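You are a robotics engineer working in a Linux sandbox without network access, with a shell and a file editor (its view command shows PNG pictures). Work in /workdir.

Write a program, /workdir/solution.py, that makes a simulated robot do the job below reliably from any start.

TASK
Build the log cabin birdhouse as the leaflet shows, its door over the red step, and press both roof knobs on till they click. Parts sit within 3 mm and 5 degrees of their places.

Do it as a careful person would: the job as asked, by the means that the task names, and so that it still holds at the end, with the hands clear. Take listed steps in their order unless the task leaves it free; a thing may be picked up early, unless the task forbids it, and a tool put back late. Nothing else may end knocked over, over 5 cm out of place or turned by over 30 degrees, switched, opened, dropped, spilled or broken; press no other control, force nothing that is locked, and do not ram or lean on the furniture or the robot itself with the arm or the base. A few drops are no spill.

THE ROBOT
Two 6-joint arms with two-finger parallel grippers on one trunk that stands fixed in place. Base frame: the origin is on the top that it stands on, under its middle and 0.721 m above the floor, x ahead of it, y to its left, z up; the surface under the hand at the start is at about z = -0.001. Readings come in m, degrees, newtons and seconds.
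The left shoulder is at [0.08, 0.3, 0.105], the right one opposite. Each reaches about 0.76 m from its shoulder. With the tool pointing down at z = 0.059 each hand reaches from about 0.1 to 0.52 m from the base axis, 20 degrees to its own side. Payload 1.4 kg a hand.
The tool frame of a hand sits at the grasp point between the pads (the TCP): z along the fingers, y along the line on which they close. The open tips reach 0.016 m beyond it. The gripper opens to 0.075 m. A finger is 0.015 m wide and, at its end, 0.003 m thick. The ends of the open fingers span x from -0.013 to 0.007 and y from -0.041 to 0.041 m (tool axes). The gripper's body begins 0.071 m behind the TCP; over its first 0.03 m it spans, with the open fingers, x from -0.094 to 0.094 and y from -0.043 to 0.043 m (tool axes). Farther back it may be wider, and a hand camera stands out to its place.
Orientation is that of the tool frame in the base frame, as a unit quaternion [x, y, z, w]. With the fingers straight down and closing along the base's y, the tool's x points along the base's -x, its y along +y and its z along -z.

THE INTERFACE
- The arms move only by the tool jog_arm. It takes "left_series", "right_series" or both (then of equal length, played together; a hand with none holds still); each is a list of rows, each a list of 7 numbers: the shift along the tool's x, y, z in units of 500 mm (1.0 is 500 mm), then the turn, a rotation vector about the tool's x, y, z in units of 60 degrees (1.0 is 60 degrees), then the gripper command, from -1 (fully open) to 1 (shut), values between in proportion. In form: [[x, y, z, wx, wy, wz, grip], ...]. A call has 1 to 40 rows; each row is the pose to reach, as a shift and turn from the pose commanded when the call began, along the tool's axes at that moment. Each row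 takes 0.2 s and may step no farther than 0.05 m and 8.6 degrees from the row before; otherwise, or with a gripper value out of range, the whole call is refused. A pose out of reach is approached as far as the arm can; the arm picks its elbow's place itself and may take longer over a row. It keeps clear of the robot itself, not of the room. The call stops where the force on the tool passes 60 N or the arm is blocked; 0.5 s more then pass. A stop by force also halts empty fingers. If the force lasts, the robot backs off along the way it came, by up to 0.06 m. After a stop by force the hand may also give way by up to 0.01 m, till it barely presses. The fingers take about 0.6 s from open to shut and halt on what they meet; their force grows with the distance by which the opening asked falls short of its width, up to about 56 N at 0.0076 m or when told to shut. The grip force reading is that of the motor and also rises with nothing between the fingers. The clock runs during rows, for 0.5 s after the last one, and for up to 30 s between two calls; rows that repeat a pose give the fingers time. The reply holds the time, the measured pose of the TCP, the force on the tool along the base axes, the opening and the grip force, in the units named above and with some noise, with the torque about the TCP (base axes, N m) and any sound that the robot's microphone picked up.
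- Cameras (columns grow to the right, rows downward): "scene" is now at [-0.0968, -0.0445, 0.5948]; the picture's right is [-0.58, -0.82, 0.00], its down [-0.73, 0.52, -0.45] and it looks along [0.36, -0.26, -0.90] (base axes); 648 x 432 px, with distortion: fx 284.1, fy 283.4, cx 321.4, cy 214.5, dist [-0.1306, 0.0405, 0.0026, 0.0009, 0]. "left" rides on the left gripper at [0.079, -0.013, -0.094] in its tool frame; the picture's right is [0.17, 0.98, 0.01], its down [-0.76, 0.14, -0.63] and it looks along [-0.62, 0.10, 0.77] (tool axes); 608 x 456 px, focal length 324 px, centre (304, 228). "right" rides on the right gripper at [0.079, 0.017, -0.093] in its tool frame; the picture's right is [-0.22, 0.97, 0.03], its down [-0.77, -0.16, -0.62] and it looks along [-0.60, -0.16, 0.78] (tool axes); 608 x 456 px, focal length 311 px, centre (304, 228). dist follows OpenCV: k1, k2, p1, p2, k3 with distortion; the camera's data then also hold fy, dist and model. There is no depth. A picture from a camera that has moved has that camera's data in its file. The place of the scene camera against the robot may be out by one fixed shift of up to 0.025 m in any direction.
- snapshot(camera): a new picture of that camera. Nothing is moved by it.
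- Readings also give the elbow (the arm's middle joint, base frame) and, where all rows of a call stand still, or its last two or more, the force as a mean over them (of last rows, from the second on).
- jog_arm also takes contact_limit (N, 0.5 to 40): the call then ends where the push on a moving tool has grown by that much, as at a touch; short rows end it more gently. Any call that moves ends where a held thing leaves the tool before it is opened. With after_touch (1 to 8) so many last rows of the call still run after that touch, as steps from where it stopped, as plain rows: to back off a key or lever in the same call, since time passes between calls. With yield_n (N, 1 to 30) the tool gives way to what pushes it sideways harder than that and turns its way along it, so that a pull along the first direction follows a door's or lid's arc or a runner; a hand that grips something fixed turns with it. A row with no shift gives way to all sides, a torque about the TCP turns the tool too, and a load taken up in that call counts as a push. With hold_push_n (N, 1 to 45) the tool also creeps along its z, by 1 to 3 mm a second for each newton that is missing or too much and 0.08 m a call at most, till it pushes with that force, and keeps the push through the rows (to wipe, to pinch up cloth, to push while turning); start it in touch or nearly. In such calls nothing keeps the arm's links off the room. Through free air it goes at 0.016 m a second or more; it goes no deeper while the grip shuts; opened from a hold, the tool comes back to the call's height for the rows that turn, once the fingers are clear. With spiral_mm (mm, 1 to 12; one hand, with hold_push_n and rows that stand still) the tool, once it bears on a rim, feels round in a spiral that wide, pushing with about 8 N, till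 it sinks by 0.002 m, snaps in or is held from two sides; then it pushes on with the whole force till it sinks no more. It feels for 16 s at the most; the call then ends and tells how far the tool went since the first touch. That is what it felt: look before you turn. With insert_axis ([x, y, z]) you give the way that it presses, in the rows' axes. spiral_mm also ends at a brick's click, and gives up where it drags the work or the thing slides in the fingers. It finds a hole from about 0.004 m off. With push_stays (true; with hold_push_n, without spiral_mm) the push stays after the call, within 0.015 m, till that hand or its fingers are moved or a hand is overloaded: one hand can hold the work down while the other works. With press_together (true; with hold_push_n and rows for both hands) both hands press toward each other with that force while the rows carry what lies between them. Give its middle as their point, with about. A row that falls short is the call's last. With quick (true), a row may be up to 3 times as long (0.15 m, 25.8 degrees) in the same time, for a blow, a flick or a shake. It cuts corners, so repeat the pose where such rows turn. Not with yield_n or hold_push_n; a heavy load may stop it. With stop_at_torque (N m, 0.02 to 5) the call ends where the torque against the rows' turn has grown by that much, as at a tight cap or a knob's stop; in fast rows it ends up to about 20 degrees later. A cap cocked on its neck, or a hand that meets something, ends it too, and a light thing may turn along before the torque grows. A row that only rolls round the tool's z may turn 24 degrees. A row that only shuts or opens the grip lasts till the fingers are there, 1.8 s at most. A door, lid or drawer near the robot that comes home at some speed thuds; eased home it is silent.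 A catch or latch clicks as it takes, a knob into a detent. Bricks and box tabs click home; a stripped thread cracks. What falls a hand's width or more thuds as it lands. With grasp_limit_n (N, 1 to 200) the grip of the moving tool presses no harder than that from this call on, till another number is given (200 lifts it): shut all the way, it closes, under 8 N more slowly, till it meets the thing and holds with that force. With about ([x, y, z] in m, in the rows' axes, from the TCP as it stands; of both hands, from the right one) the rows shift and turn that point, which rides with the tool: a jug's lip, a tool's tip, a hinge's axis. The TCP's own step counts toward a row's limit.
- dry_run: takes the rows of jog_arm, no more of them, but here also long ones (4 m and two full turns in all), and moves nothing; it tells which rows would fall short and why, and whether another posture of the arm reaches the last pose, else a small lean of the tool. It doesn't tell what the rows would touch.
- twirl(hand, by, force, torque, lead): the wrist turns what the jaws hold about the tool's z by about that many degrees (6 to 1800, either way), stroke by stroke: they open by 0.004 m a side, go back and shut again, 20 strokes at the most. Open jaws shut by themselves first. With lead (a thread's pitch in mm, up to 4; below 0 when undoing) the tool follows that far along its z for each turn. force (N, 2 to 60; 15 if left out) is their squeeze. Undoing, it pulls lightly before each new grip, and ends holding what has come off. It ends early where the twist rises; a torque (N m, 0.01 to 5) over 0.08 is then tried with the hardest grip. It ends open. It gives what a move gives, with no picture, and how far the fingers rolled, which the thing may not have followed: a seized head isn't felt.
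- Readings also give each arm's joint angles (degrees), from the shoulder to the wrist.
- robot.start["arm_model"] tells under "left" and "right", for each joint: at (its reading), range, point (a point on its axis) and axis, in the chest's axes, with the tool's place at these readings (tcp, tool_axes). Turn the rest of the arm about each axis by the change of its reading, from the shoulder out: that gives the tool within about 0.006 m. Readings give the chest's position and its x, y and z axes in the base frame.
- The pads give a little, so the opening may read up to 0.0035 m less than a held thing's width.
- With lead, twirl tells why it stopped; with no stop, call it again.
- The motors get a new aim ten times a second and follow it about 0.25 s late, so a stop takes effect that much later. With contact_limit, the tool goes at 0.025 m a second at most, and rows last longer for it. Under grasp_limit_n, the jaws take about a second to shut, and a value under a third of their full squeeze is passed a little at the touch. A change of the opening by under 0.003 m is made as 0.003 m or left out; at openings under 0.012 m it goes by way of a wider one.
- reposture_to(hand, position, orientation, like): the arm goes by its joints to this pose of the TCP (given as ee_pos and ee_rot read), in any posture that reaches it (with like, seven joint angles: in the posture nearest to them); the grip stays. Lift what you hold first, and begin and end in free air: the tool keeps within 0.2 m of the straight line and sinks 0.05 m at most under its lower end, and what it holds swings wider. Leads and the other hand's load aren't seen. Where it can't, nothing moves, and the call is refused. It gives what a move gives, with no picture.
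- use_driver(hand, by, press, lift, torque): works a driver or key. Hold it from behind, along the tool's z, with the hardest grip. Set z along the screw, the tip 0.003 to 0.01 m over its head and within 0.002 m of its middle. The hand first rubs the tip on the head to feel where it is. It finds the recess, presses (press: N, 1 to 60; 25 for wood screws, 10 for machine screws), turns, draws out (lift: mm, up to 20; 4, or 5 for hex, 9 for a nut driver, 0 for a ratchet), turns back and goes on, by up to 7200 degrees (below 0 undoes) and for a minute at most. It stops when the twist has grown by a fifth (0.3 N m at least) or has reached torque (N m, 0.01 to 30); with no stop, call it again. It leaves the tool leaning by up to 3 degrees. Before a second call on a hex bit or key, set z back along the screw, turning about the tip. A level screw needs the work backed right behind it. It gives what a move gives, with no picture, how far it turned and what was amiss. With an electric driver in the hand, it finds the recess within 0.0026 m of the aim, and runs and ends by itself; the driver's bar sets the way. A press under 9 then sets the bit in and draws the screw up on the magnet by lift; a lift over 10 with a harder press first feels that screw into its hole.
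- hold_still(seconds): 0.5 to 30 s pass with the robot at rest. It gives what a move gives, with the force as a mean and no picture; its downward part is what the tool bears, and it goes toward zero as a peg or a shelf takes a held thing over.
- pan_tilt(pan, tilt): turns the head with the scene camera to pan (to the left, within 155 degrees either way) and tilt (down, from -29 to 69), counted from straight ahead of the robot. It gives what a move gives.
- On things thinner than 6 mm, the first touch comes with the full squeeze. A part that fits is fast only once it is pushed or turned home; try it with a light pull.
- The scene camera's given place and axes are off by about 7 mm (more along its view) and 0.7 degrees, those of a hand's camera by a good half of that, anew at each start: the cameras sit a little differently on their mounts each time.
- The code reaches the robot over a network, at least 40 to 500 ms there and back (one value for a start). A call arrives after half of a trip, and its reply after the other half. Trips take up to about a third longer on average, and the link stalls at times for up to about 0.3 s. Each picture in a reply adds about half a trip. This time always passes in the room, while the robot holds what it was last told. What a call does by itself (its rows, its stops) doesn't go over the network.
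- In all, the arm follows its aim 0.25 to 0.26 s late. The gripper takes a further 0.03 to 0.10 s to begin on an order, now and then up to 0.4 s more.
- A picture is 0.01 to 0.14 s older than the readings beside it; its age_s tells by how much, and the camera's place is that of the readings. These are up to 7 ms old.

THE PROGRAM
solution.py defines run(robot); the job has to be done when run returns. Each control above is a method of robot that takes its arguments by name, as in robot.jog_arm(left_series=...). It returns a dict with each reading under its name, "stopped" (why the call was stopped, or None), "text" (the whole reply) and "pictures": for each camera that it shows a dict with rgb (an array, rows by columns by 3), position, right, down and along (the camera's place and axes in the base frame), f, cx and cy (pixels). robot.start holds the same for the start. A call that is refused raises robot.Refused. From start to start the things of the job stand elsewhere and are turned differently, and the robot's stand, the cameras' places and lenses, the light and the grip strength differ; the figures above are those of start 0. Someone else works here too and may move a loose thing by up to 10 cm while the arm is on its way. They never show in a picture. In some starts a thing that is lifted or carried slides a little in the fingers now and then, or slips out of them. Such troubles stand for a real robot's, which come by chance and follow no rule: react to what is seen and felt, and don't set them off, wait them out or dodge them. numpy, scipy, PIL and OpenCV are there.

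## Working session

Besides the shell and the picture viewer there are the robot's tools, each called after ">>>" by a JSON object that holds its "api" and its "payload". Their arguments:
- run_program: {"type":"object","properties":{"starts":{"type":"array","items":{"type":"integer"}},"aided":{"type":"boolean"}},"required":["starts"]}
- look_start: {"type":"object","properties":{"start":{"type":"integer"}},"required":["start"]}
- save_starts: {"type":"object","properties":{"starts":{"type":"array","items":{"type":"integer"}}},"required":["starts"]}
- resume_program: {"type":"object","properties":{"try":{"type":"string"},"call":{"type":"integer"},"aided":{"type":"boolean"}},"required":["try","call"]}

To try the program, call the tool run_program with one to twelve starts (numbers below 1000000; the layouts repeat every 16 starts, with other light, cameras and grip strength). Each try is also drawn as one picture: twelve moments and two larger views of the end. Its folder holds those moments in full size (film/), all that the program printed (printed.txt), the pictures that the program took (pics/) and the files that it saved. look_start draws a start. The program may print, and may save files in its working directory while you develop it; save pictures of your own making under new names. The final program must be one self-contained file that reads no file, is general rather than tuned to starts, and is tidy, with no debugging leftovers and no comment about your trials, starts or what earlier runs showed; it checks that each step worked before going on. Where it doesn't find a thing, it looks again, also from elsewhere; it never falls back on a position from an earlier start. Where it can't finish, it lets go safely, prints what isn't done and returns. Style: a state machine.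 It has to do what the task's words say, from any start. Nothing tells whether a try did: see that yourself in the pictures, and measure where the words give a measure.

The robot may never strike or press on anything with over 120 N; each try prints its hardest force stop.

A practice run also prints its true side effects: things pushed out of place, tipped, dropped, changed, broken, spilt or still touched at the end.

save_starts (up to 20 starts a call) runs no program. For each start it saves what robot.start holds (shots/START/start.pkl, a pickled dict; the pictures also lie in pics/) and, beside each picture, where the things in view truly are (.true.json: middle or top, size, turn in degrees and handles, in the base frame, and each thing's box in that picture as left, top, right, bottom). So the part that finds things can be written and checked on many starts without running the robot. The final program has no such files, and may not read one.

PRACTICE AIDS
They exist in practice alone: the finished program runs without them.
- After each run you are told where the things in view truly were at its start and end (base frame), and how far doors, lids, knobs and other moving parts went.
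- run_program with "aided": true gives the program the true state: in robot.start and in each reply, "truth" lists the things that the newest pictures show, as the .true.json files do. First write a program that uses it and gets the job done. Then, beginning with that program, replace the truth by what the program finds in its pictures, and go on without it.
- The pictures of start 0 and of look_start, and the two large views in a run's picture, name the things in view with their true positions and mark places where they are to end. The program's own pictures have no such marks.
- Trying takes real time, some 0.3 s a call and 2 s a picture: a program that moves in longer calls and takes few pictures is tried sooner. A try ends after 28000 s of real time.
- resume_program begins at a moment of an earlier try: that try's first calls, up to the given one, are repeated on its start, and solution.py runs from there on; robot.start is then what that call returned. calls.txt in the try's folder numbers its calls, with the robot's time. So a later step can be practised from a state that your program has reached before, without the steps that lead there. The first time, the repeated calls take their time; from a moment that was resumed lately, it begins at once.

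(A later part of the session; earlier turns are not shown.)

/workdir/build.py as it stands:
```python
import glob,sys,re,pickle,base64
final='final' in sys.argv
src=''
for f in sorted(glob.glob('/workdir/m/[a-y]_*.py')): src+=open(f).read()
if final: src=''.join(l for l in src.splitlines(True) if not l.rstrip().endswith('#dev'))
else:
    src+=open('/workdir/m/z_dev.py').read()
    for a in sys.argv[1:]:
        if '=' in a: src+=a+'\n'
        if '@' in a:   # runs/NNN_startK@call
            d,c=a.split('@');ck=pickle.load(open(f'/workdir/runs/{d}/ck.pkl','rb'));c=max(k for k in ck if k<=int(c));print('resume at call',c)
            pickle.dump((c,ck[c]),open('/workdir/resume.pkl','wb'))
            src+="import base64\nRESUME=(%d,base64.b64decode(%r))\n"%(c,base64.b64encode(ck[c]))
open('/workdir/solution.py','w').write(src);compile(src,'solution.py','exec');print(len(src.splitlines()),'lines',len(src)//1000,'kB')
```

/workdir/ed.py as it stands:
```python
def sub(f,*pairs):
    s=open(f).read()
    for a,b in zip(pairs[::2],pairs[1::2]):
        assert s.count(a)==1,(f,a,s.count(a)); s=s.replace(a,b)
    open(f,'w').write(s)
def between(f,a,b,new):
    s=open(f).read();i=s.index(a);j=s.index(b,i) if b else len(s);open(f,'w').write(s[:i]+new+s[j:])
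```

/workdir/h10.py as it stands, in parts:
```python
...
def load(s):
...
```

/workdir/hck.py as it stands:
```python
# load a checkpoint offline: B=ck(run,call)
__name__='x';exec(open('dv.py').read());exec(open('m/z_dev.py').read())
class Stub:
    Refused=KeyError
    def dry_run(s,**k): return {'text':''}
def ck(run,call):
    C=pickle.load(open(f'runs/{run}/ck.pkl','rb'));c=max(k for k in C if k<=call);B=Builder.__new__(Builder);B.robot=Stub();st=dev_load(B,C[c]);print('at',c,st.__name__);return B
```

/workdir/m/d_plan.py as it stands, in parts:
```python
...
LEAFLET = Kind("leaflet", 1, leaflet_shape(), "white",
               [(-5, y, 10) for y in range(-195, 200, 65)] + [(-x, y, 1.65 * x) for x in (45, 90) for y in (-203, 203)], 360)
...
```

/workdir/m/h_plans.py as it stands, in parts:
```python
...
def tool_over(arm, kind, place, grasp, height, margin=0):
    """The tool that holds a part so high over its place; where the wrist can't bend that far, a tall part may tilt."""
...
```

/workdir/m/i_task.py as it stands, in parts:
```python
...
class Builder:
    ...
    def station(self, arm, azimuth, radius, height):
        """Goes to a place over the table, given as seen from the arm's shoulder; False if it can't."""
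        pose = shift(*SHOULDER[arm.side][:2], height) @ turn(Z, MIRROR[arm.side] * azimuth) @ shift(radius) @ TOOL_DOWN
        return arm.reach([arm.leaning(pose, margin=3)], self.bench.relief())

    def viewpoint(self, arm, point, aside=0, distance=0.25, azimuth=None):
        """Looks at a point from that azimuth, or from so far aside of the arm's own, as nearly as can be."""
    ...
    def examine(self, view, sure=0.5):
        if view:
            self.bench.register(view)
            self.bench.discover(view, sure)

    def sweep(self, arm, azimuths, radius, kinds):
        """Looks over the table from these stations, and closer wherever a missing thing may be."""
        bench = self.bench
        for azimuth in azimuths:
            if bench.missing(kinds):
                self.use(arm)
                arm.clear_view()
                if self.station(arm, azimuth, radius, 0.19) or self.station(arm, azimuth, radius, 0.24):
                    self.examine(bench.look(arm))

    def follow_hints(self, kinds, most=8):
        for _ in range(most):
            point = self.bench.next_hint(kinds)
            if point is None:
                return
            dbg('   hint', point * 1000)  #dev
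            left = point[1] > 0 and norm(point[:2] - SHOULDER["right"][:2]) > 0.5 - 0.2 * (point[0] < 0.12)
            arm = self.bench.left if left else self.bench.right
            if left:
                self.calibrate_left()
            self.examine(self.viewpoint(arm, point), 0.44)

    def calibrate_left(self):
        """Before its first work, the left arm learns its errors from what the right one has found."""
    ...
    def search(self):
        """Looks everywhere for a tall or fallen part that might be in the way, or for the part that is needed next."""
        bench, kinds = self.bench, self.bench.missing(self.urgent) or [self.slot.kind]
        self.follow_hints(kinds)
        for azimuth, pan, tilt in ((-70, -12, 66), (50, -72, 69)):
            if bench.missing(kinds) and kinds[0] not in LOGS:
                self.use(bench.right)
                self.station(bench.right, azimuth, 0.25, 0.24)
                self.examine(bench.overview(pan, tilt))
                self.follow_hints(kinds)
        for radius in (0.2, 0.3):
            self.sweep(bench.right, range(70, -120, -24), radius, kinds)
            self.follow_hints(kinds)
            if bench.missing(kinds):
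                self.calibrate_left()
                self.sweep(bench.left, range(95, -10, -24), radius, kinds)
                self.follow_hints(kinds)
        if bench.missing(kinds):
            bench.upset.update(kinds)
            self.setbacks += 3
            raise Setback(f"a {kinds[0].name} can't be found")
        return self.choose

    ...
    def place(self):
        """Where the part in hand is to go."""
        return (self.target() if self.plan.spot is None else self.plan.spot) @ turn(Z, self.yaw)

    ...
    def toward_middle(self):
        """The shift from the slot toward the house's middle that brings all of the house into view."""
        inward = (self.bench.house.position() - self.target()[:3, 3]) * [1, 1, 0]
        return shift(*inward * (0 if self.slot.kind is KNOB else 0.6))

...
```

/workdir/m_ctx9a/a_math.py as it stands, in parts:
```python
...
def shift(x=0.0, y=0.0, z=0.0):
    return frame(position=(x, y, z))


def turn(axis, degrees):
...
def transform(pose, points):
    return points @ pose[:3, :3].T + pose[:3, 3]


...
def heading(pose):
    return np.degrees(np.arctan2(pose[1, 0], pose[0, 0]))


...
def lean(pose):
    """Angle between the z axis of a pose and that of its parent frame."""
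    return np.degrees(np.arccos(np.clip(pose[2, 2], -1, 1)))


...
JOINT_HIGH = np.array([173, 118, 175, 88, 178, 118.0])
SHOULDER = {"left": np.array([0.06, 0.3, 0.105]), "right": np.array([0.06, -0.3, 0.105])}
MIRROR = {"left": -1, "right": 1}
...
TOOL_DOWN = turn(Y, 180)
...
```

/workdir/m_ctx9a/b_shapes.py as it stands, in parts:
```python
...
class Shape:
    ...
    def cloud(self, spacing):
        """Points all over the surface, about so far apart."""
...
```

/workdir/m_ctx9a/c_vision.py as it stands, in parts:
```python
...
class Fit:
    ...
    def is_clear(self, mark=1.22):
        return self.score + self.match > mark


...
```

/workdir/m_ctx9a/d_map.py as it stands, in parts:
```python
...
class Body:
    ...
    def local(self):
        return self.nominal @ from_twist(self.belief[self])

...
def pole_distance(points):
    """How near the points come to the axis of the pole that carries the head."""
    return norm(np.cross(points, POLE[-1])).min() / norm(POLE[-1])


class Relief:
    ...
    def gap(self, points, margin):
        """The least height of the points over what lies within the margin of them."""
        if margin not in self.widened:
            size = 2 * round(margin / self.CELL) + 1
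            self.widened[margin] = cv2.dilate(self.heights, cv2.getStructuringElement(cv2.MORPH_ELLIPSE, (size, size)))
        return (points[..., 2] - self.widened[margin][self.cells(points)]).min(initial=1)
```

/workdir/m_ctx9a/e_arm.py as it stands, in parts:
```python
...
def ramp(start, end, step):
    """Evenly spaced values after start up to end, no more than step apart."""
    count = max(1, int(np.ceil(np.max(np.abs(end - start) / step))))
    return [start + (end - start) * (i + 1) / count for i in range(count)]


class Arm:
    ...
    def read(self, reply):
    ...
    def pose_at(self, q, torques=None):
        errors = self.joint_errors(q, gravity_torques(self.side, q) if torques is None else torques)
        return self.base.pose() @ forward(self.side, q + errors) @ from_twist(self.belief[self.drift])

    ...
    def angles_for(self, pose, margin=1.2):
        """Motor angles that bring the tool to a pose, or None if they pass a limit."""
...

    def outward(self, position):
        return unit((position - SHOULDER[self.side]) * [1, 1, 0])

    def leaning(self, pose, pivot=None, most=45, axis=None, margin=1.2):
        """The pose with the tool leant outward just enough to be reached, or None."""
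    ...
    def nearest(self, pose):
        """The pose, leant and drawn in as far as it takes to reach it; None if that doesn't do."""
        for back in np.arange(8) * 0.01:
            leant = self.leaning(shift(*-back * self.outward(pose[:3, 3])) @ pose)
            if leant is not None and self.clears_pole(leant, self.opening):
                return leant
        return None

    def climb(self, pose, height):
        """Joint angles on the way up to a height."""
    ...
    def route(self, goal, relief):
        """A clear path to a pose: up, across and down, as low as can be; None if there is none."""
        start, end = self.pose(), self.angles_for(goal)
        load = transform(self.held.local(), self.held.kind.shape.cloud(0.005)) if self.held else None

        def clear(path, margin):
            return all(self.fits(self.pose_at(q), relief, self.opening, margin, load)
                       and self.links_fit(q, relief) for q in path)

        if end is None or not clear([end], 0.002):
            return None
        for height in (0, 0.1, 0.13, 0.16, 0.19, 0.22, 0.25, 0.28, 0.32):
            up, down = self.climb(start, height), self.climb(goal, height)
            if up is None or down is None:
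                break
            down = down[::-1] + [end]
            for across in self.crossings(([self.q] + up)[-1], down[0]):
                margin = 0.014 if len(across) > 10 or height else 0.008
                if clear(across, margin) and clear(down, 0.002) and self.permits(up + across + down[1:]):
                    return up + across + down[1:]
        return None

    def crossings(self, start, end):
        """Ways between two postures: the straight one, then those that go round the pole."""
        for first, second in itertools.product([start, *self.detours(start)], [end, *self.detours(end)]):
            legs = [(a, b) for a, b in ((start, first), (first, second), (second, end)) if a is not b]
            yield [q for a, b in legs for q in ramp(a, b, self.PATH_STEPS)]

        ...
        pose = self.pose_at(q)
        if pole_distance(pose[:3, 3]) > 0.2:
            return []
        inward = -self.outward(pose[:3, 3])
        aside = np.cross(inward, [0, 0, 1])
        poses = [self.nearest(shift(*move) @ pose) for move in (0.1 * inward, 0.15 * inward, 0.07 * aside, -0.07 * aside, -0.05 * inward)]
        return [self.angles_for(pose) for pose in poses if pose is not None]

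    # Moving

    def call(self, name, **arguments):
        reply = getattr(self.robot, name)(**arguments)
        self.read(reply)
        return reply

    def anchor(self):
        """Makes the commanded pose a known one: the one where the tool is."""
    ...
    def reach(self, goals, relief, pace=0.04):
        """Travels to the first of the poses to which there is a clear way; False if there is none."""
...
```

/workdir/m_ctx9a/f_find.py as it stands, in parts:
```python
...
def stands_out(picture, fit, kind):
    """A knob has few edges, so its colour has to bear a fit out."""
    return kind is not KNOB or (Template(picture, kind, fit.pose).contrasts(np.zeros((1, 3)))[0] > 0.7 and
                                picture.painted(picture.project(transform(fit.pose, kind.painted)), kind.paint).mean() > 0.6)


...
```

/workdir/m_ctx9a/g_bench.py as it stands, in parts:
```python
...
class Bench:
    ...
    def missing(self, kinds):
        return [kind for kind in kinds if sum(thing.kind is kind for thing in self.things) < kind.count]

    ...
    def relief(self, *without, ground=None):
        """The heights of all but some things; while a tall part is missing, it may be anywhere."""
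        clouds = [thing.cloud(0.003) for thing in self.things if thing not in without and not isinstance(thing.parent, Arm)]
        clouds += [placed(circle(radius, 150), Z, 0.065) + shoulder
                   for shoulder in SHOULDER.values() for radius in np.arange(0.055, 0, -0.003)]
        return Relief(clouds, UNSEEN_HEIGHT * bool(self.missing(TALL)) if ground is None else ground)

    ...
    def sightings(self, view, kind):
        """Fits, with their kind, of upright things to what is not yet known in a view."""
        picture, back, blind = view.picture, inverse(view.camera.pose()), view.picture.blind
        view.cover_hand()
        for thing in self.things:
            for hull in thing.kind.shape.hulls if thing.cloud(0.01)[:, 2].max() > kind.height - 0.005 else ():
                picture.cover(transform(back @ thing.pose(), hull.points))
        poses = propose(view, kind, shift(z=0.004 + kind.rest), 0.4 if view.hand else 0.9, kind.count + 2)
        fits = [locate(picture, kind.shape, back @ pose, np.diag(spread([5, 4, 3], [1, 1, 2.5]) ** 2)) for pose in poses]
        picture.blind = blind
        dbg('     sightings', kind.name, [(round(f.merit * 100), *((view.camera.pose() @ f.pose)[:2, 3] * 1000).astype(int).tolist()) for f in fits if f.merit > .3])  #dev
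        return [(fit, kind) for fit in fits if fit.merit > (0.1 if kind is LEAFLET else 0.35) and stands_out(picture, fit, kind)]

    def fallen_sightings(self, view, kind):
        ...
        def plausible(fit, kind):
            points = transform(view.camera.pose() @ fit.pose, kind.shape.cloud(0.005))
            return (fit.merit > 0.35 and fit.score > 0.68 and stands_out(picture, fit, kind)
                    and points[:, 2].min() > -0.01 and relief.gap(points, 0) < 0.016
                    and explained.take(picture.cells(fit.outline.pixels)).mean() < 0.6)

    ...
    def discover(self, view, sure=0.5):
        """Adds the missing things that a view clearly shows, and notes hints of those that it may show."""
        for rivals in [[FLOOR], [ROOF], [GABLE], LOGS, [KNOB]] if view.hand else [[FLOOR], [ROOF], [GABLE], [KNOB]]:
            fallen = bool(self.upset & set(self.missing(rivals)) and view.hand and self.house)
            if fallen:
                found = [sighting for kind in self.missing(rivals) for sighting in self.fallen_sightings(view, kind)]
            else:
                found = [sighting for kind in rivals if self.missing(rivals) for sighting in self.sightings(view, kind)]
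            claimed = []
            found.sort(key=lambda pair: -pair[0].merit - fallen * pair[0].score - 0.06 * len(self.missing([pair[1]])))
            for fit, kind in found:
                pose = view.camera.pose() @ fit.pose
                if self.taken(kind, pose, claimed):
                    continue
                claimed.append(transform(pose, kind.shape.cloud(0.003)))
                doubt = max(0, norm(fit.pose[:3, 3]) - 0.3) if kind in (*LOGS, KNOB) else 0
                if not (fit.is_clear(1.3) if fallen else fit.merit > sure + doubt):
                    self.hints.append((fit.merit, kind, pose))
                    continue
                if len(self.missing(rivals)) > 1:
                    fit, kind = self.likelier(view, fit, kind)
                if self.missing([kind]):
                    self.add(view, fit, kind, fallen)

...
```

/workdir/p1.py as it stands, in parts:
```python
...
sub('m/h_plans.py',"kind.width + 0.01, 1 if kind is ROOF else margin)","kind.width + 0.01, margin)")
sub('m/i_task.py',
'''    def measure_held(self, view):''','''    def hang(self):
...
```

```bash
cd /workdir && cat m/f_find.py
```

```text
# ------------------------------------------------------------------------ finding loose things

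TILE = 0.16


class Template:
    """What a thing looks like at a pose (camera frame); it scores copies of itself moved a little."""

    def __init__(self, picture, kind, pose):
        self.picture, self.kind = picture, kind
        outline = Outline(picture, kind.shape, pose, whole=True)
        points, normals = transform(pose, outline.points), outline.normals
        few = np.linspace(0, len(outline) - 1, 48).astype(int)
        self.edges, self.normals = points[few].astype(np.float32), normals[few]
        self.inside = transform(pose, kind.painted).astype(np.float32)
        if kind.plain:
            depth, back = pose[2, 3], inverse(pose)
            aside = np.c_[normals, np.zeros(len(normals))] * max(0.0035, 2.2 * depth / picture.focal)
            around = np.vstack([points + aside, points - aside])
            free = ~kind.shape.hides(transform(back, 2 * around), back[:3, 3])
            x, y = np.vstack([outline.points - kind.middle] * 2)[free][:, picture.level_axes(pose)].T
            sectors = np.round(np.arctan2(y / np.abs(y).max(), x / np.abs(x).max()) / np.pi * 3.999).astype(int) % 8
            groups = [around[free][sectors == sector] for sector in np.unique(sectors)]
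            self.around = np.array([group[np.linspace(0, len(group) - 1, 5).astype(int)] for group in groups], np.float32)

    def edge_scores(self, moves, slack):
        return self.picture.edge_score(self.picture.project(self.edges + moves[:, None]), self.normals, slack).mean(1)

    def contrasts(self, moves):
        """From 0 to 1: how well the thing is of one colour that differs from all sides of it."""
        picture = self.picture
        inside, around = (picture.project(points + moves[:, None]) for points in (self.inside, self.around.reshape(-1, 3)))
        shown = picture.contains(inside) + 1e-6
        shown /= shown.sum(1, keepdims=True)
        tones = sample(picture.tones, inside)
        colour = (tones * shown[..., None]).sum(1, keepdims=True)
        uneven = (norm(tones - colour) ** 2 * shown).sum(1, keepdims=True)
        apart = norm(sample(picture.tones, around) - colour) ** 2
        sides = np.where(picture.contains(around), apart / (apart + 0.08 ** 2 + 4 * uneven), 0.4)
        sides = sides.reshape(len(moves), -1, 5).mean(2)
        return (sides.mean(1) + sides.min(1)) / 2


def stands_out(picture, fit, kind):
    """A knob has few edges, so its colour has to bear a fit out."""
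    return kind is not KNOB or (Template(picture, kind, fit.pose).contrasts(np.zeros((1, 3)))[0] > 0.7 and
                                picture.painted(picture.project(transform(fit.pose, kind.painted)), kind.paint).mean() > 0.6)


def propose(view, kind, attitude, reach, most):
    """World poses, best first, at which a thing that lies in that attitude would match the picture."""
    picture, back, centre = view.picture, inverse(view.camera.pose()), view.camera.position()
    radius = norm(transform(attitude, kind.shape.points)[:, :2]).max()
    step = np.clip(radius / 17, 0.002, 0.008)
    steps = np.arange(-TILE / 2, TILE / 2, step)
    offsets = np.array([(x, y, 0) for x in steps for y in steps], np.float32)
    moves = offsets @ back[:3, :3].T.astype(np.float32)
    period = 360 if lean(attitude) else kind.period
    yaws = np.arange(0, period, np.degrees(0.9 * step / radius)) if period else [0]
    tiles = np.arange(-np.ceil(reach / TILE), np.ceil(reach / TILE) + 1) * TILE
    found = []
    for x, y in itertools.product(centre[0] + tiles, centre[1] + tiles):
        middle = np.array([x, y, attitude[2, 3]])
        places = middle + offsets
        shown = np.flatnonzero(picture.contains(picture.project(transform(back, places))) & in_reach(places, kind)
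                               & (norm(places[:, :2] - centre[:2]) < reach))
        slack = max(1, round(0.55 * step * picture.focal / norm(middle - centre)))
        for yaw in yaws if len(shown) else ():
            pose = back @ shift(x, y) @ turn(Z, yaw) @ attitude
            spots = transform(pose, kind.painted).astype(np.float32)
            paint = picture.painted(picture.project(spots + moves[shown, None]), kind.paint).mean(1)
            likely, paint = shown[paint > 0.6], paint[paint > 0.6]
            if len(likely) == 0:
                continue
            origin = moves[likely[norm(moves[likely] - moves[likely].mean(0)).argmin()]]
            template = Template(picture, kind, shift(*origin) @ pose)
            scores = template.edge_scores(moves[likely] - origin, slack) + 0.2 * (paint - 1)
            best = np.argsort(-scores)[:120]
            likely, scores = likely[best], scores[best]
            if kind.plain:
                scores = (scores + template.contrasts(moves[likely] - origin)) / 2
            found += [(scores[i], *places[likely[i], :2], yaw) for i in np.argsort(-scores)[:12] if scores[i] > 0.4]
    proposals = []
    for _, x, y, yaw in sorted(found, reverse=True)[:1500]:
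        pose = shift(x, y) @ turn(Z, yaw)
        if len(proposals) < most and not any(alike(pose, other, kind, period) for other in proposals):
            proposals.append(pose)
    return [pose @ attitude for pose in proposals]


def in_reach(places, kind):
    """Which places are worth searching: those that the arms can get at or run into."""
    right, left = (norm(places[..., :2] - SHOULDER[side][:2]) for side in ("right", "left"))
    return right < 0.33 if kind is LEAFLET else (right < 0.66) | (left < 0.5)


def alike(a, b, kind, period):
    """Whether two poses of a thing are so near that only one can be true."""
    along, across = np.abs((inverse(a) @ b)[:2, 3])
    turned = (heading(a) - heading(b) + period / 2) % period - period / 2 if period else 0
    return across < 0.012 and along < max(0.012, 0.4 * kind.shape.points[:, 0].max()) and abs(turned) < 12
```

```bash
cd /workdir && sed -n 23,60p runs/023_start112/dbg.txt | cut -c1-200; grep -n "sightings long" runs/023_start112/dbg.txt | grep -E ", -4[4-7][0-9]\)" | cut -c1-220 | head -20;  grep -n "fallen long" runs/023_start112/dbg.txt | grep -E ", -4[4-7][0-9]," | cut -c1-220 | head; grep -n hint runs/023_start112/dbg.txt | head -40 | tr '\n' ' '
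```

```text
== survey long log 1 t=37 call 23
     sightings long log [(70, 239, -505), (40, 221, -547)]
     sightings short log [(37, 248, -502), (31, 266, -618), (32, 258, -528), (33, 572, -259)]
     rivals [('long log', 83, 74), ('short log', 72, 28)]
   FOUND long log@240,-504 0.7 z 6.3 lean 0
     sightings knob []
     fit 8 roof@42,-577 n=128 sc=0.83 m=0.67 [ 2.2 -2.7  4.4  0.9 -0.9 -0.7] sd [5.7 5.8 2.5 0.5 0.5 0.5]
     fit 8 long log@242,-502 n=237 sc=0.84 m=0.76 [ 0.2  0.8  0.5  0.3 -0.2 -0.2] sd [1.2 1.6 1.3 0.7 0.6 0.5]
     sightings long log [(74, 223, -545), (59, 212, -696), (50, 220, -650), (51, 212, -694), (60, 229, -608), (51, 220, -648)]
     sightings short log [(30, 207, -653), (34, 204, -679)]
     rivals [('long log', 84, 76), ('short log', 76, 24)]
   FOUND long log@223,-545 0.74 z 6.6 lean 0
     rivals [('long log', 81, 62), ('short log', 75, 26)]
   FOUND long log@229,-607 0.6 z 7.4 lean 0
     sightings knob [(37, 135, -689)]
     fit 9 roof@43,-575 n=279 sc=0.86 m=0.80 [ 0.  -0.9  2.7  0.4 -0.4 -0. ] sd [1.2 1.8 1.5 0.3 0.4 0.4]
     fit 9 long log@223,-545 n=255 sc=0.84 m=0.76 [-0.1  0.2 -0.   0.1  0.2  0.1] sd [0.5 0.9 1.1 0.7 0.5 0.4]
     fit 9 long log@228,-608 n=256 sc=0.82 m=0.67 [ 0.   0.7 -0.5  0.3 -0.2 -0.2] sd [0.4 1.2 1.4 0.7 0.6 0.6]
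     sightings long log [(63, 220, -650), (34, 212, -695), (41, 206, -687), (33, 233, -702), (31, 183, -651)]
     sightings short log [(30, 229, -701), (31, 219, -679), (34, 201, -678), (30, 207, -652)]
     rivals [('long log', 82, 65), ('short log', 78, 37)]
   FOUND long log@220,-650 0.63 z 6.3 lean 0
     sightings knob [(34, -30, -716), (33, -30, -716)]
     fit 10 roof@43,-574 n=281 sc=0.86 m=0.78 [-0.  -0.4  1.3  0.3 -0.4  0.1] sd [0.9 1.1 0.9 0.3 0.3 0.3]
     fit 10 long log@228,-608 n=118 sc=0.84 m=0.67 [-0.1  0.   0.1  0.1  0.3  0.1] sd [0.5 0.9 1.1 0.7 0.4 0.4]
     fit 10 long log@219,-650 n=140 sc=0.81 m=0.66 [ 0.  -0.3 -0.   0.3 -0.2  0.1] sd [0.6 1.1 1.3 0.7 0.5 0.5]
     sightings long log [(40, 211, -695)]
     sightings short log [(36, 220, -694)]
     sightings knob []
   hint [ 212.9 -696.6   14.5]
     fit 11 long log@228,-608 n=100 sc=0.84 m=0.67 [-0.4 -1.3 -1.8 -0.5 -0.2  0.1] sd [1.4 1.7 4.6 1.  0.5 0.4]
     fit 11 long log@219,-650 n=268 sc=0.80 m=0.67 [-0.3 -0.2  0.4  0.2 -0.3  0. ] sd [0.8 0.9 1.6 0.7 0.5 0.4]
     sightings long log [(64, 211, -693), (66, 211, -693), (31, 248, -700)]
     sightings short log [(41, 219, -692)]
     rivals [('long log', 82, 69), ('short log', 74, 41)]
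   FOUND long log@211,-693 0.66 z 6.6 lean 0
     sightings knob []
     fit 12 floor@255,-261 n=246 sc=0.81 m=0.67 [ 0.6 -0.4 -0.4  0.1 -0.3  0.2] sd [1.2 1.4 0.9 0.3 0.3 0.3]
681:     sightings long log [(33, 223, -456)]
835:     fallen long log [(83, 64, 22, 223, -455, 14, 17)]
52:   hint [ 212.9 -696.6   14.5] 88:   hint [267.2  87.7   3.9] 100:   hint [20.3 79.8  3.2] 150:   hint [395.9  74.6  14.9] 653:   hint [ 221.2 -648.6   17.8] 656:   hint [ 221.5 -547.4   16.4] 689:   hint [363.6  82.3  14.7] 
```

```bash
cd /workdir && sed -n 652,700p runs/023_start112/dbg.txt | grep -vE "fit .* (short|gable|knob|roof)|sightings (knob|short)" | cut -c1-150; cat > t75.py <<'E'
import pickle,cv2,numpy as np,sys
P,T=pickle.load(open(f'runs/{sys.argv[1]}/trace.pkl','rb'))
ims=[cv2.imdecode(P[int(i)]['png'],1) for i in sys.argv[2:]]
for i,im in zip(sys.argv[2:],ims): cv2.putText(im,i,(5,20),0,.7,(0,255,0),2)
if len(ims)%2: ims.append(ims[0]*0)
cv2.imwrite('my_view.png',np.vstack([np.hstack(ims[i:i+2]) for i in range(0,len(ims),2)]))
E
sed -n 95,230p m/c_vision.py
```

```text
== search long log 6 t=477 call 353
   hint [ 221.2 -648.6   17.8]
     sightings long log []
   hint [ 221.5 -547.4   16.4]
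   MOVING [-0.4  1.  -0.7]
     sightings long log []
   door mark gable@259,-23 0.79
     sightings long log [(35, 363, 82)]
     sightings long log []
     sightings long log []
     sightings long log [(34, 533, -188)]
     sightings long log []
     sightings long log [(33, 223, -456)]
     sightings long log []
     sightings long log []
   hint [363.6  82.3  14.7]
     sightings long log []
     rivals [('short log', 79, 62), ('long log', 70, 33)]
   FOUND short log@394,73 0.59 z 6.3 lean 0
   door mark gable@259,-23 0.72
   door mark gable@183,-21 0.26
        offsets = steps[2:-3] + 0.25 + 0.25 * (before - after) / np.minimum(before - 2 * peak + after, -1e-9)
        peak = np.where((peak > before) & (peak >= after), peak, 0)
        best = np.argsort(-peak, 1)[:, :4]
        return np.take_along_axis(offsets, best, 1).clip(-99, 99), np.take_along_axis(peak, best, 1)

    def edge_score(self, pixels, normals, slack):
        """For each pixel: how clear an edge with that normal lies within slack pixels (0 to 1)."""
        if slack not in self.maps:
            self.maps[slack] = self.edge_maps(slack)
        direction = np.round(np.arctan2(normals[..., 1], normals[..., 0]) / np.pi * BINS).astype(int) % BINS
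        cells = self.cells(pixels)
        return np.where(self.blind.take(cells), 0.3, self.maps[slack].take(direction * self.blind.size + cells))

    def edge_maps(self, slack):
        channels = cv2.GaussianBlur(self.tones, (0, 0), 0.5)
        gx, gy = (cv2.Sobel(channels, cv2.CV_32F, *order) / 8 for order in ((1, 0), (0, 1)))
        a, b = (gx * gx - gy * gy).sum(2), 2 * (gx * gy).sum(2)
        direction, power = np.arctan2(b, a) / 2, np.hypot(a, b)
        clarity = power / (power + 0.02 ** 2 + (1.2 * cv2.blur(np.sqrt(power), (9, 9))) ** 2)
        maps = []
        for k in range(BINS):
            layer = clarity * np.square(np.square(np.square(np.cos(direction - np.float32(k * np.pi / BINS)))))
            maps.append(cv2.blur(cv2.dilate(layer, np.ones((2 * slack + 1,) * 2)), (slack + 1 | 1,) * 2))
        return np.array(maps)


class Outline:
    """The edge points of a shape that a camera can see; poses are relative to the camera."""

    def __init__(self, picture, shape, pose, screens=(), whole=False):
        self.picture = picture
        points, directions = shape.edges(inverse(pose)[:3, 3])
        seen = transform(pose, points)
        keep = np.flatnonzero(~shape.hides(points, inverse(pose)[:3, 3]))
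        total = len(keep)
        keep = keep[(seen[keep, 2] > 0.02) & (whole or picture.contains(picture.project(seen[keep])))]
        for screen, screen_pose in screens:
            back = inverse(screen_pose)
            keep = keep[~screen.hides(transform(back, seen[keep]), back[:3, 3])]
        self.share, pixels = len(keep) / max(total, 1), picture.project(seen[keep])
        along = picture.project(seen[keep] + 1e-4 * directions[keep] @ pose[:3, :3].T) - pixels
        broadside = norm(along) * seen[keep, 2] / picture.focal > 0.25e-4
        self.points, self.pixels, along = points[keep[broadside]], pixels[broadside], along[broadside]
        self.normals = along[:, ::-1] * [-1, 1] / norm(along)[:, None]

    def __len__(self):
        return len(self.points)

    def jacobian(self, pose):
        """How far each point moves along its normal (px) for a twist of the pose."""
        seen = transform(pose, self.points)
        pull = np.c_[self.normals, -(self.normals * seen[:, :2]).sum(1) / seen[:, 2]]
        pull = pull * self.picture.focal / seen[:, 2:] @ pose[:3, :3]
        return np.c_[pull, np.cross(self.points, pull)]


class Fit:
    """Moves a shape from a first pose onto the edges in a picture, held by a prior.

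    Leaves the pose, the information matrix and gradient of the picture alone, and three marks from
    0 to 1: score for all edges, match for the worst side in view, merit for the worst side of all.
    """

    STAGES = ((9, 4.0), (6, 2.2), (4, 1.3), (3, 0.8))
    FEWEST_POINTS = 12

    def __init__(self, picture, shape, pose, prior_pose, covariance, screens=(), reach=9):
        self.pose, self.count = pose, 0
        self.score = self.match = self.merit = 0.0
        prior, back = np.linalg.inv(covariance), inverse(prior_pose)
        for stage_reach, blur in self.STAGES:
            if stage_reach > max(reach, 4):
                continue
            self.outline = outline = Outline(picture, shape, self.pose, screens)
            if len(outline) < self.FEWEST_POINTS:
                return
            offsets, strengths = picture.edges_across(outline.pixels, outline.normals, stage_reach)
            clarity = strengths ** 2 / (strengths ** 2 + 0.03 ** 2)
            for _ in range(5):
                moved = picture.project(transform(self.pose, outline.points)) - outline.pixels
                errors = offsets - (moved * outline.normals).sum(1, keepdims=True)
                shares = clarity * np.exp(-errors ** 2 / (2 * blur ** 2))
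                total = shares.sum(1)
                self.errors, self.weights = (shares * errors).sum(1) / (total + 1e-9), total / (total + 0.15)
                jacobian = outline.jacobian(self.pose)
                weighted = jacobian.T * self.weights / (2 * blur) ** 2
                self.information, gradient = weighted @ jacobian, weighted @ self.errors
                step = np.linalg.solve(self.information + prior, gradient - prior @ to_twist(back @ self.pose))
                self.pose, self.gradient = self.pose @ from_twist(step), gradient - self.information @ step
        self.score, self.count = self.weights.mean(), len(outline)
        axes = picture.level_axes(self.pose)
        bearing = jacobian[:, axes] ** 2 / (norm(jacobian[:, axes])[:, None] ** 2 + 1e-9)
        beyond = (2 * outline.points > shape.points.min(0) + shape.points.max(0))[:, axes]
        sides = np.hstack([bearing * beyond, bearing * ~beyond])
        found, wanted = shares.max(1) @ sides, sides.sum(0)
        self.merit = (found / (wanted + 2)).min()
        self.match = ((found + 2) / (wanted + 3)).min()

    def is_clear(self, mark=1.22):
        return self.score + self.match > mark


def locate(picture, shape, pose, covariance, screens=()):
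    """The best fit of a shape among the poses that the covariance allows."""
    outline = Outline(picture, shape, pose, screens)
    starts, reach = [pose], 4
    if len(outline) >= Fit.FEWEST_POINTS:
        few = slice(None, None, 1 + len(outline) // 160)
        points, pixels, normals = outline.points[few], outline.pixels[few], outline.normals[few]
        root = np.linalg.cholesky(covariance)
        moves = np.array([picture.project(transform(pose @ from_twist(0.01 * column), points)) - pixels
                          for column in root.T]).reshape(6, -1) / 0.01
        modes, sizes, _ = np.linalg.svd(moves / np.sqrt(len(points)), full_matrices=False)
        reach = 4 * sizes[0]
        if sizes[0] > 1.5:
            pitch = 2
            while np.prod(2 * (2.8 * sizes // pitch) + 1) > 20000:
                pitch += 1
            axes = [np.arange(-n, n + 1) * pitch / size for n, size in zip(2.8 * sizes // pitch, sizes)]
            grid = np.stack(np.meshgrid(*axes), -1).reshape(-1, 6)
            grid = grid[norm(grid) < 3.6]
            tried = (grid @ modes.T @ moves).astype(np.float32).reshape(len(grid), -1, 2) + pixels
            scores = picture.edge_score(tried, normals, pitch // 2).mean(1) - 0.003 * norm(grid) ** 2
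            starts, reach = [], 2 * pitch + 2
            while len(starts) < 2 + pitch and scores.max() > 0:
                best = grid[scores.argmax()]
                starts.append(pose @ from_twist(root @ modes @ best))
                scores[norm((grid - best) * sizes) < 1.8 * pitch] = 0
    fits = [Fit(picture, shape, start, pose, covariance, screens, reach) for start in starts or [pose]]
    prior = np.linalg.inv(covariance)

    def worth(fit):
        away = to_twist(inverse(pose) @ fit.pose)
        return (2 * fit.score + fit.match) / 3 - 0.004 * away @ prior @ away

    return max(fits, key=worth)
```

```bash
cd /workdir && sed -n 668,690p runs/023_start112/dbg.txt | grep -oE "fit [0-9]+|sightings long.*" | uniq | tr '\n' ';'; sed -n 830,836p runs/023_start112/dbg.txt | cut -c1-60; n=$(sed -n 675,681p runs/023_start112/dbg.txt | grep -oE "fit [0-9]+" | tail -1 | cut -d' ' -f2); echo $n; python t75.py 023_start112 7 8 $n $((n+1))
```

```text
fit 75;sightings long log [];fit 76;sightings long log [];sightings long log [(34, 533, -188)];sightings long log [];fit 79;sightings long log [(33, 223, -456)];fit 80;sightings long log [];fit 81;sightings long log [];fit 82;     rivals [('long log', 76, 58), ('short log', 67, 21), ('
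     fallen long log [(78, 62, 59, 299, -260, 65, 2), (78, 6
     fallen long log []
     fit 106 roof@45,-573 n=148 sc=0.85 m=0.67 [-0.1 -0.3 -0
     rivals [('long log', 83, 64), ('short log', 78, 24), ('
     fallen long log [(83, 64, 22, 223, -455, 14, 17)]
     fit 107 roof@45,-573 n=267 sc=0.85 m=0.75 [ 0.2  0.1 -0
79
```

View /workdir/my_view.png

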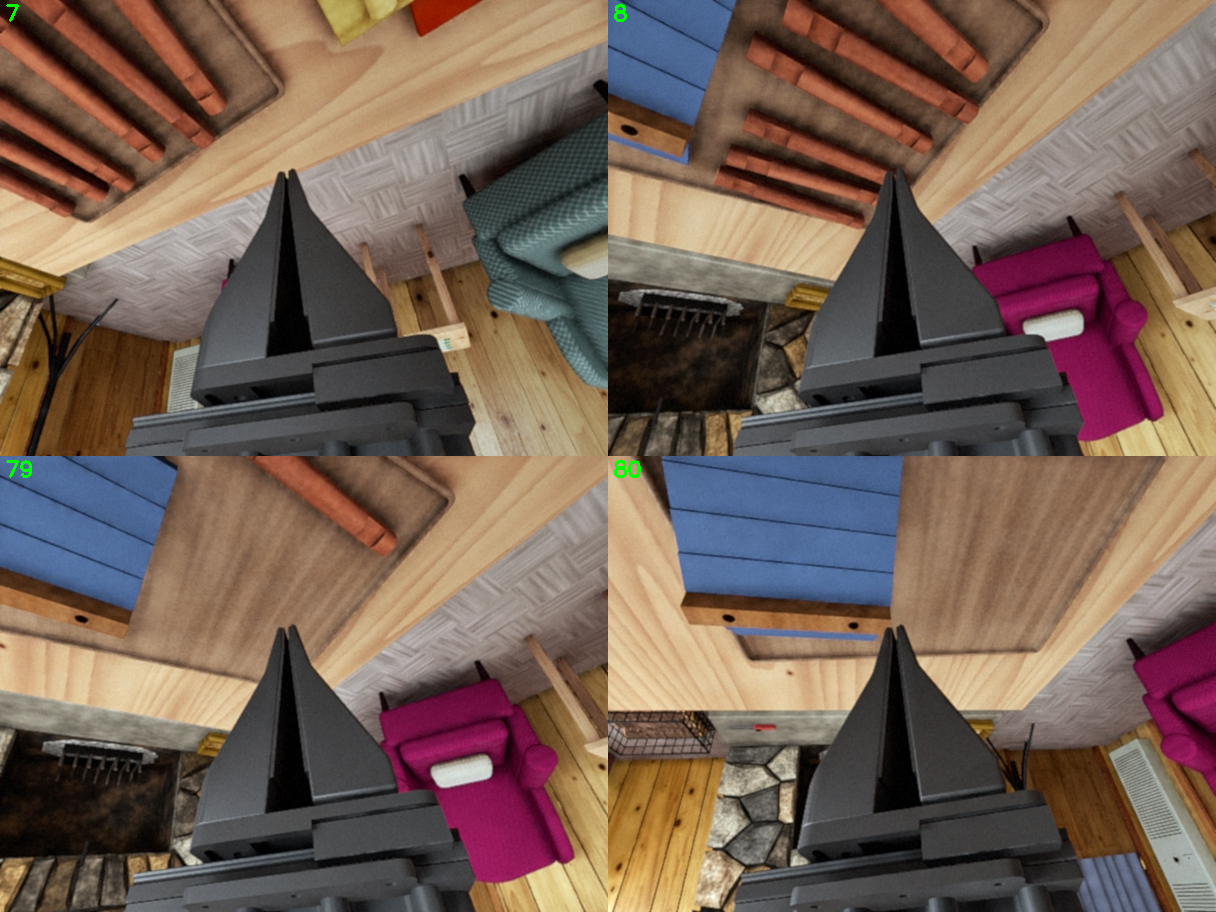

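```bash
cd /workdir && cat > p3.py <<'E'
from ed import *
sub('m/g_bench.py',
"""        return [(fit, kind) for fit in fits if fit.merit > (0.1 if kind is LEAFLET else 0.35) and stands_out(picture, fit, kind)]
""","""        least = 0.1 if kind is LEAFLET else 0.35
        return [(fit, kind) for fit in fits if fit.is_likely(least) and stands_out(picture, fit, kind)]
""",
"return (fit.merit > 0.35 and fit.score > 0.68 and","return (fit.is_likely(0.35) and fit.score > 0.68 and",
"if not (fit.is_clear(1.3) if fallen else","if not (fit.is_clear(1.3) and fit.merit > 0.35 if fallen else")
sub('m/c_vision.py',"""        return self.score + self.match > mark
""",'''        return self.score + self.match > mark

    def is_likely(self, least):
        """Whether it has that merit, or is clear as far as the picture reaches."""
        return self.merit > least or (self.is_clear(1.36) and self.count > 80)
''')
sub('m/i_task.py',
'''        """Goes to a place over the table, given as seen from the arm's shoulder; False if it can't."""
        pose = shift(*SHOULDER[arm.side][:2], height) @ turn(Z, MIRROR[arm.side] * azimuth) @ shift(radius) @ TOOL_DOWN
        return arm.reach([arm.leaning(pose, margin=3)], self.bench.relief())
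''','''        """Goes to a place over the table; False if it can't."""
        return arm.reach([arm.leaning(arm.polar(azimuth, radius, height) @ TOOL_DOWN, margin=3)], self.bench.relief())
''',
'''        """Looks over the table from these stations, and closer wherever a missing thing may be."""''',
'''        """Looks outward over the table from these stations, for as long as a thing of those kinds is missing."""''',
'''    def follow_hints(self, kinds, most=8):''','''    def comb(self, arm, azimuths, radius, aside, kinds):
        """Looks sideways instead, which shows what lies near the shoulder or behind other things."""
        for azimuth in azimuths:
            if self.bench.missing(kinds):
                self.examine(self.viewpoint(arm, arm.polar(azimuth, radius, 0)[:3, 3], aside, 0.27))

    def follow_hints(self, kinds, most=8):''',
"""        for radius in (0.2, 0.3):
            self.sweep(bench.right, range(70, -120, -24), radius, kinds)
            self.follow_hints(kinds)
            if bench.missing(kinds):
                self.calibrate_left()
                self.sweep(bench.left, range(95, -10, -24), radius, kinds)
                self.follow_hints(kinds)
""","""        rounds = ((bench.right, range(70, -120, -24)), (bench.left, range(95, -10, -24)))
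        for (radius, aside), (arm, azimuths) in itertools.product(((0.2, 75), (0.3, -75)), rounds):
            if arm is bench.left and bench.missing(kinds):
                self.calibrate_left()
            self.sweep(arm, azimuths, radius, kinds)
            self.follow_hints(kinds)
            self.comb(arm, azimuths[::-1], radius, aside, kinds)
            self.follow_hints(kinds)
""")
sub('m/e_arm.py',"""    def outward(self, position):""",'''    def polar(self, azimuth, radius, height):
        """A level pose, given as seen from the shoulder; the azimuth grows toward the other arm."""
        return shift(*SHOULDER[self.side][:2], height) @ turn(Z, MIRROR[self.side] * azimuth) @ shift(radius)

    def outward(self, position):''')
E
python p3.py; grep -n "MIRROR =" m/*.py; grep -nE "SETBACK" -B4 -A3 runs/023_start106/dbg.txt | cut -c1-220; grep -n "plan " runs/023_start106/dbg.txt | tail -8
```

```text
m/a_math.py:96:MIRROR = {"left": -1, "right": 1}
943-     settle [ 0.9 -0.2  0.7] [ 0.2  0.5  0.4 -0.4  0.   0.4]
944-   at pick [-0.5  0.7 -0.8 -0.1  0.1 -0.1]
945-   width 0.0175
946-== carry roof t=821 call 552
947:!! SETBACK there is no clear way
948-== recover roof t=821 call 552
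949-== carry roof t=826 call 553
950:!! SETBACK there is no clear way
951-== recover roof t=826 call 553
952-== put_back roof t=831 call 554
953-== carry roof t=831 call 554
704:   plan right short log@360,113 3.11 0 [-0.2  0.  10.1] 14 Plan tool 14 att 0 False
765:   plan right short log@349,168 3.22 0 [ 7.6  0.  10.1] 21 Plan tool 21 att 0 False
818:   plan right gable@148,17 0.48 180 [24.   0.  55.8] 0 Plan tool 0 att 0 False
890:   plan right gable@217,12 0.59 180 [24.   0.  55.8] 0 Plan tool 0 att 0 False
938:   plan right roof@49,-574 3.61 0 [27.8  0.   4.1] 14 Plan tool 13 att 0 False
959:   plan right roof@49,-574 3.99 0 [18.1  0.   4.1] 14 Plan tool 15 att 0 False
999:   plan right knob@241,139 1.45 255 [ 4.1  0.  20.1] 14 Plan tool 14 att 0 False
1060:   plan right knob@73,20 3.08 165 [-1.4  0.  20.1] 21 Plan tool 21 att 0 False
```

```bash
cd /workdir && cat > t76.py <<'E'
exec(open('hck.py').read())
JOINT_HIGH[3]=float(sys.argv[3])
B=ck(sys.argv[1],int(sys.argv[2]));b=B.bench;a=b.right;rel=b.relief();part=B.plan.part;B.nudge=np.zeros(3)
pose=B.toward_middle()@shift(z=max(0.04, part.kind.travel + 0.03)) @ B.tool_over(0)
load=transform(part.local(), part.kind.shape.cloud(0.005))
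print(pose[:3,3],heading(B.place()),a.q)
for extra in (0,.015,.035,.06):
  for back in (.02,0):
    g=a.nearest(shift(z=extra)@pose@shift(back))
    if g is None: print(extra,back,None);continue
    print(extra,back,g[:3,3]*1000,'lean %.0f'%lean(g@part.local()),'gap %.1f'%(1000*rel.gap(transform(g,load),.002)),'%.1f'%(1000*rel.gap(transform(g,load),.014)),a.route(g,rel) is not None)
g=a.nearest(pose@shift(.02))
for h in (.22,.25,.28,.32):
    up,down=a.climb(a.pose(),h),a.climb(g,h)
    if up is None or down is None: print(h,up is None,down is None);continue
    ac=next(a.crossings(([a.q]+up)[-1],([a.angles_for(g)]+down)[-1]))
    print(h,np.array([1000*rel.gap(transform(a.pose_at(q),load),.014) for q in ac[::3]]).round(),np.array([1000*rel.gap(transform(a.pose_at(q),load),.002) for q in down]).round())
E
python t76.py 023_start106 552 84; grep -n "no clear way" -A1 runs/*_start74/dbg.txt | head -4
```

```text
at 552 recover
[ 0.3 -0.2  0.2] 75.43565326127657 [-85.9  15.2  92.2  81.4  95.4 -18.5]
0 0.02 [ 256.1 -195.3  233.1] lean 10 gap 22.8 15.2 False
0 0 [ 251.2 -214.1  228.2] lean 12 gap 20.5 10.9 False
0.015 0.02 [ 256.1 -195.3  248.1] lean 13 gap 33.3 23.0 False
0.015 0 [ 251.2 -214.1  243.2] lean 16 gap 27.3 17.3 False
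0.035 0.02 [ 256.1 -195.3  268.1] lean 18 gap 46.4 33.6 False
0.035 0 [ 251.2 -214.1  263.2] lean 21 gap 33.3 25.9 False
0.06 0.02 [ 256.1 -195.3  293.1] lean 24 gap 62.6 45.5 False
0.06 0 [ 251.2 -214.1  288.2] lean 27 gap 41.3 34.1 False
0.22 [106. 107. 110. 113. 117. 116. 112. 109. 106. 105. 104.  96.  47. -41. -45. -37. -26. -14.   1.   7.] []
0.25 [131. 132. 135. 138. 142. 137. 131. 126. 122. 120. 119. 108.  34. -41. -37. -28. -13.   0.  12.  24.] [29. 35.]
0.28 [158. 159. 162. 167. 169. 160. 152. 146. 141. 139. 138. 104. -20. -24. -17. -11.   8.  22.  42.] [31. 39. 47. 56.]
0.32 True False
934:!! SETBACK there is no clear way
935-== recover roof t=775 call 550
--
937:!! SETBACK there is no clear way
```

```bash
cd /workdir && cat > p4.py <<'E'
from ed import *
sub('m/e_arm.py',
"""        for height in (0, 0.1, 0.13, 0.16, 0.19, 0.22, 0.25, 0.28, 0.32):
            up, down = self.climb(start, height), self.climb(goal, height)
            if up is None or down is None:
                break
            down = down[::-1] + [end]
            for across in self.crossings(([self.q] + up)[-1], down[0]):
""","""        heights = (0, 0.1, 0.13, 0.16, 0.19, 0.22, 0.25, 0.28, 0.32)
        for roundabout, height in itertools.product((False, True) if self.held else (False,), heights):
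            up, down = self.climb(start, height), self.climb(goal, height)
            if up is None or down is None:
                continue
            down = down[::-1] + [end]
            for across in self.crossings(([self.q] + up)[-1], down[0], roundabout):
""")
between('m/e_arm.py','    def crossings(self','    # Moving','''    def crossings(self, start, end, roundabout):
        """Ways between two postures: the straight one, then those round the pole or, if asked for, round anything."""
        firsts, seconds = ([q] + (self.detours(q) if roundabout or pole_distance(self.pose_at(q)[:3, 3]) < 0.2 else [])
                           for q in (start, end))
        firsts += [np.r_[start[0], end[1:]]] * roundabout
        for first, second in itertools.product(firsts, seconds):
            legs = [(a, b) for a, b in ((start, first), (first, second), (second, end)) if a is not b]
            yield [q for a, b in legs for q in ramp(a, b, self.PATH_STEPS)]

    def detours(self, q):
        """Postures near one: drawn in, moved aside or moved out."""
        pose = self.pose_at(q)
        inward = -self.outward(pose[:3, 3])
        aside = np.cross(inward, [0, 0, 1])
        moves = (0.1 * inward, 0.15 * inward, 0.07 * aside, -0.07 * aside, -0.05 * inward)
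        poses = [self.nearest(shift(*move) @ pose) for move in moves]
        return [self.angles_for(pose) for pose in poses if pose is not None]

''')
E
python p4.py; time python t76.py 023_start106 552 84 | head -11; ls -d runs/*_start74; time python t76.py $(basename runs/*_start74) 550 88 | head -11
```

```text
at 552 recover
[ 0.3 -0.2  0.2] 75.43565326127657 [-85.9  15.2  92.2  81.4  95.4 -18.5]
0 0.02 [ 256.1 -195.3  233.1] lean 10 gap 22.8 15.2 False
0 0 [ 251.2 -214.1  228.2] lean 12 gap 20.5 10.9 False
0.015 0.02 [ 256.1 -195.3  248.1] lean 13 gap 33.3 23.0 False
0.015 0 [ 251.2 -214.1  243.2] lean 16 gap 27.3 17.3 False
0.035 0.02 [ 256.1 -195.3  268.1] lean 18 gap 46.4 33.6 False
0.035 0 [ 251.2 -214.1  263.2] lean 21 gap 33.3 25.9 False
0.06 0.02 [ 256.1 -195.3  293.1] lean 24 gap 62.6 45.5 False
0.06 0 [ 251.2 -214.1  288.2] lean 27 gap 41.3 34.1 False
runs/019_start74
at 550 recover
[ 0.3 -0.2  0.2] 75.92133814708832 [-86.   14.7  93.6  80.7  95.4 -18.7]
0 0.02 [ 256.1 -193.5  232.2] lean 5 gap 28.3 22.1 False
0 0 [ 251.4 -212.4  227.4] lean 7 gap 24.2 17.2 True
0.015 0.02 [ 256.1 -193.5  247.2] lean 9 gap 38.2 30.7 False
0.015 0 [ 251.4 -212.4  242.4] lean 11 gap 36.1 27.0 True
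0.035 0.02 [ 256.1 -193.5  267.2] lean 15 gap 51.0 40.8 False
0.035 0 [ 251.4 -212.4  262.4] lean 16 gap 47.0 34.5 True
0.06 0.02 [ 256.1 -193.5  292.2] lean 19 gap 69.4 56.4 True
0.06 0 [ 251.4 -212.4  287.4] lean 22 gap 54.2 45.9 TrueTraceback (most recent call last):
  File "/workdir/t76.py", line 16, in <module>
    ac=next(a.crossings(([a.q]+up)[-1],([a.angles_for(g)]+down)[-1]))
            ~~~~~~~~~~~^^^^^^^^^^^^^^^^^^^^^^^^^^^^^^^^^^^^^^^^^^^^^
TypeError: Arm.crossings() missing 1 required positional argument: 'roundabout'

real	0m49.464s
user	0m49.611s
sys	0m0.044s
Traceback (most recent call last):
  File "/workdir/t76.py", line 16, in <module>
    ac=next(a.crossings(([a.q]+up)[-1],([a.angles_for(g)]+down)[-1]))
            ~~~~~~~~~~~^^^^^^^^^^^^^^^^^^^^^^^^^^^^^^^^^^^^^^^^^^^^^
TypeError: Arm.crossings() missing 1 required positional argument: 'roundabout'

real	0m45.088s
user	0m45.220s
sys	0m0.056s
```

```bash
cd /workdir && python build.py 'JOINT_HIGH[3]=84' LIMIT=10 'Fit.is_likely=lambda s,l:s.merit>l' 023_start112@353
```

```text
resume at call 353
2639 lines 480 kB
```

>>> {"api": "resume_program", "payload": {"try": "023_start112", "call": 353}}

```text
start 112: the program ran to its end; ended at 593 s after 67 calls; force stops 0; side effects: none; picture: runs/024_start112/film.png
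truly, at the start (base frame, m): birdhouse floor middle [0.267, -0.264, 0.012], turned 87.0 degrees; long log middle [0.204, -0.695, 0.014], turned 171.0 degrees; long log middle [0.213, -0.651, 0.014], turned -2.0 degrees; short log middle [0.364, -0.127, 0.014], turned -9.0 degrees; short log middle [0.377, -0.072, 0.014], turned -2.0 degrees; long log middle [0.222, -0.61, 0.014], turned -6.0 degrees; long log middle [0.216, -0.547, 0.014], turned -9.0 degrees; short log middle [0.377, -0.031, 0.014], turned -7.0 degrees; short log middle [0.381, 0.031, 0.014], turned -9.0 degrees; long log middle [0.235, -0.505, 0.014], turned 176.0 degrees; long log middle [0.217, -0.459, 0.014], turned -11.0 degrees; short log middle [0.399, 0.067, 0.014], turned 167.0 degrees; short log middle [0.396, 0.114, 0.014], turned -7.0 degrees; door gable middle [0.261, -0.028, 0.053], turned -98.0 degrees; plain gable middle [0.185, -0.024, 0.053], turned -102.0 degrees; birdhouse roof middle [0.036, -0.574, 0.044], turned -99.0 degrees
truly, at the end (base frame, m): birdhouse floor middle [0.267, -0.264, 0.012], turned 87.0 degrees; long log middle [0.206, -0.26, 0.045], turned -93.0 degrees; long log middle [0.296, -0.265, 0.065], turned 87.0 degrees; short log middle [0.255, -0.205, 0.035], turned -4.0 degrees; short log middle [0.248, -0.321, 0.035], turned -4.0 degrees; long log middle [0.296, -0.266, 0.045], turned 87.0 degrees; long log middle [0.206, -0.26, 0.025], turned 86.0 degrees; short log middle [0.248, -0.321, 0.055], turned -4.0 degrees; short log middle [0.254, -0.205, 0.055], turned -4.0 degrees; long log middle [0.296, -0.265, 0.025], turned -94.0 degrees; long log middle [0.206, -0.259, 0.065], turned 87.0 degrees; short log middle [0.399, 0.067, 0.014], turned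 167.0 degrees; short log middle [0.396, 0.114, 0.014], turned -7.0 degrees; door gable middle [0.261, -0.028, 0.053], turned -98.0 degrees; plain gable middle [0.185, -0.024, 0.053], turned -102.0 degrees; birdhouse roof middle [0.036, -0.574, 0.044], turned -99.0 degrees
placed 9 pictures 16 real 621 cpu 40 sim 592.6
```

```bash
cd /workdir && grep -E "^==|FOUND|sightings long|SETBACK|hint" runs/024_start112/dbg.txt | cut -c1-120
```

```text
== choose long log 6 t=477 call 353
== search long log 6 t=477 call 353
   hint [ 221.2 -648.6   17.8]
     sightings long log []
   hint [ 221.5 -547.4   16.4]
     sightings long log []
     sightings long log [(36, 369, 80)]
     sightings long log [(33, 506, -152)]
     sightings long log []
     sightings long log [(33, 538, -204)]
     sightings long log []
     sightings long log []
     sightings long log []
     sightings long log []
   hint [369.3  80.1  15.5]
     sightings long log [(35, 408, 73), (39, 405, 67)]
   FOUND short log@394,73 0.51 z 6.2 lean 0
     sightings long log [(60, 226, -455), (33, 225, -459)]
   FOUND long log@223,-454 0.6 z 5.0 lean 0
== choose long log 6 t=553 call 391
== approach long log 6 t=553 call 391
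== grasp long log 6 t=561 call 395
== carry long log 6 t=570 call 402
== seat long log 6 t=575 call 405
== release long log 6 t=588 call 417
```

```bash
cd /workdir && python build.py CAP=5000 && cp -r m m_ctx9b
```

```text
2635 lines 131 kB
```

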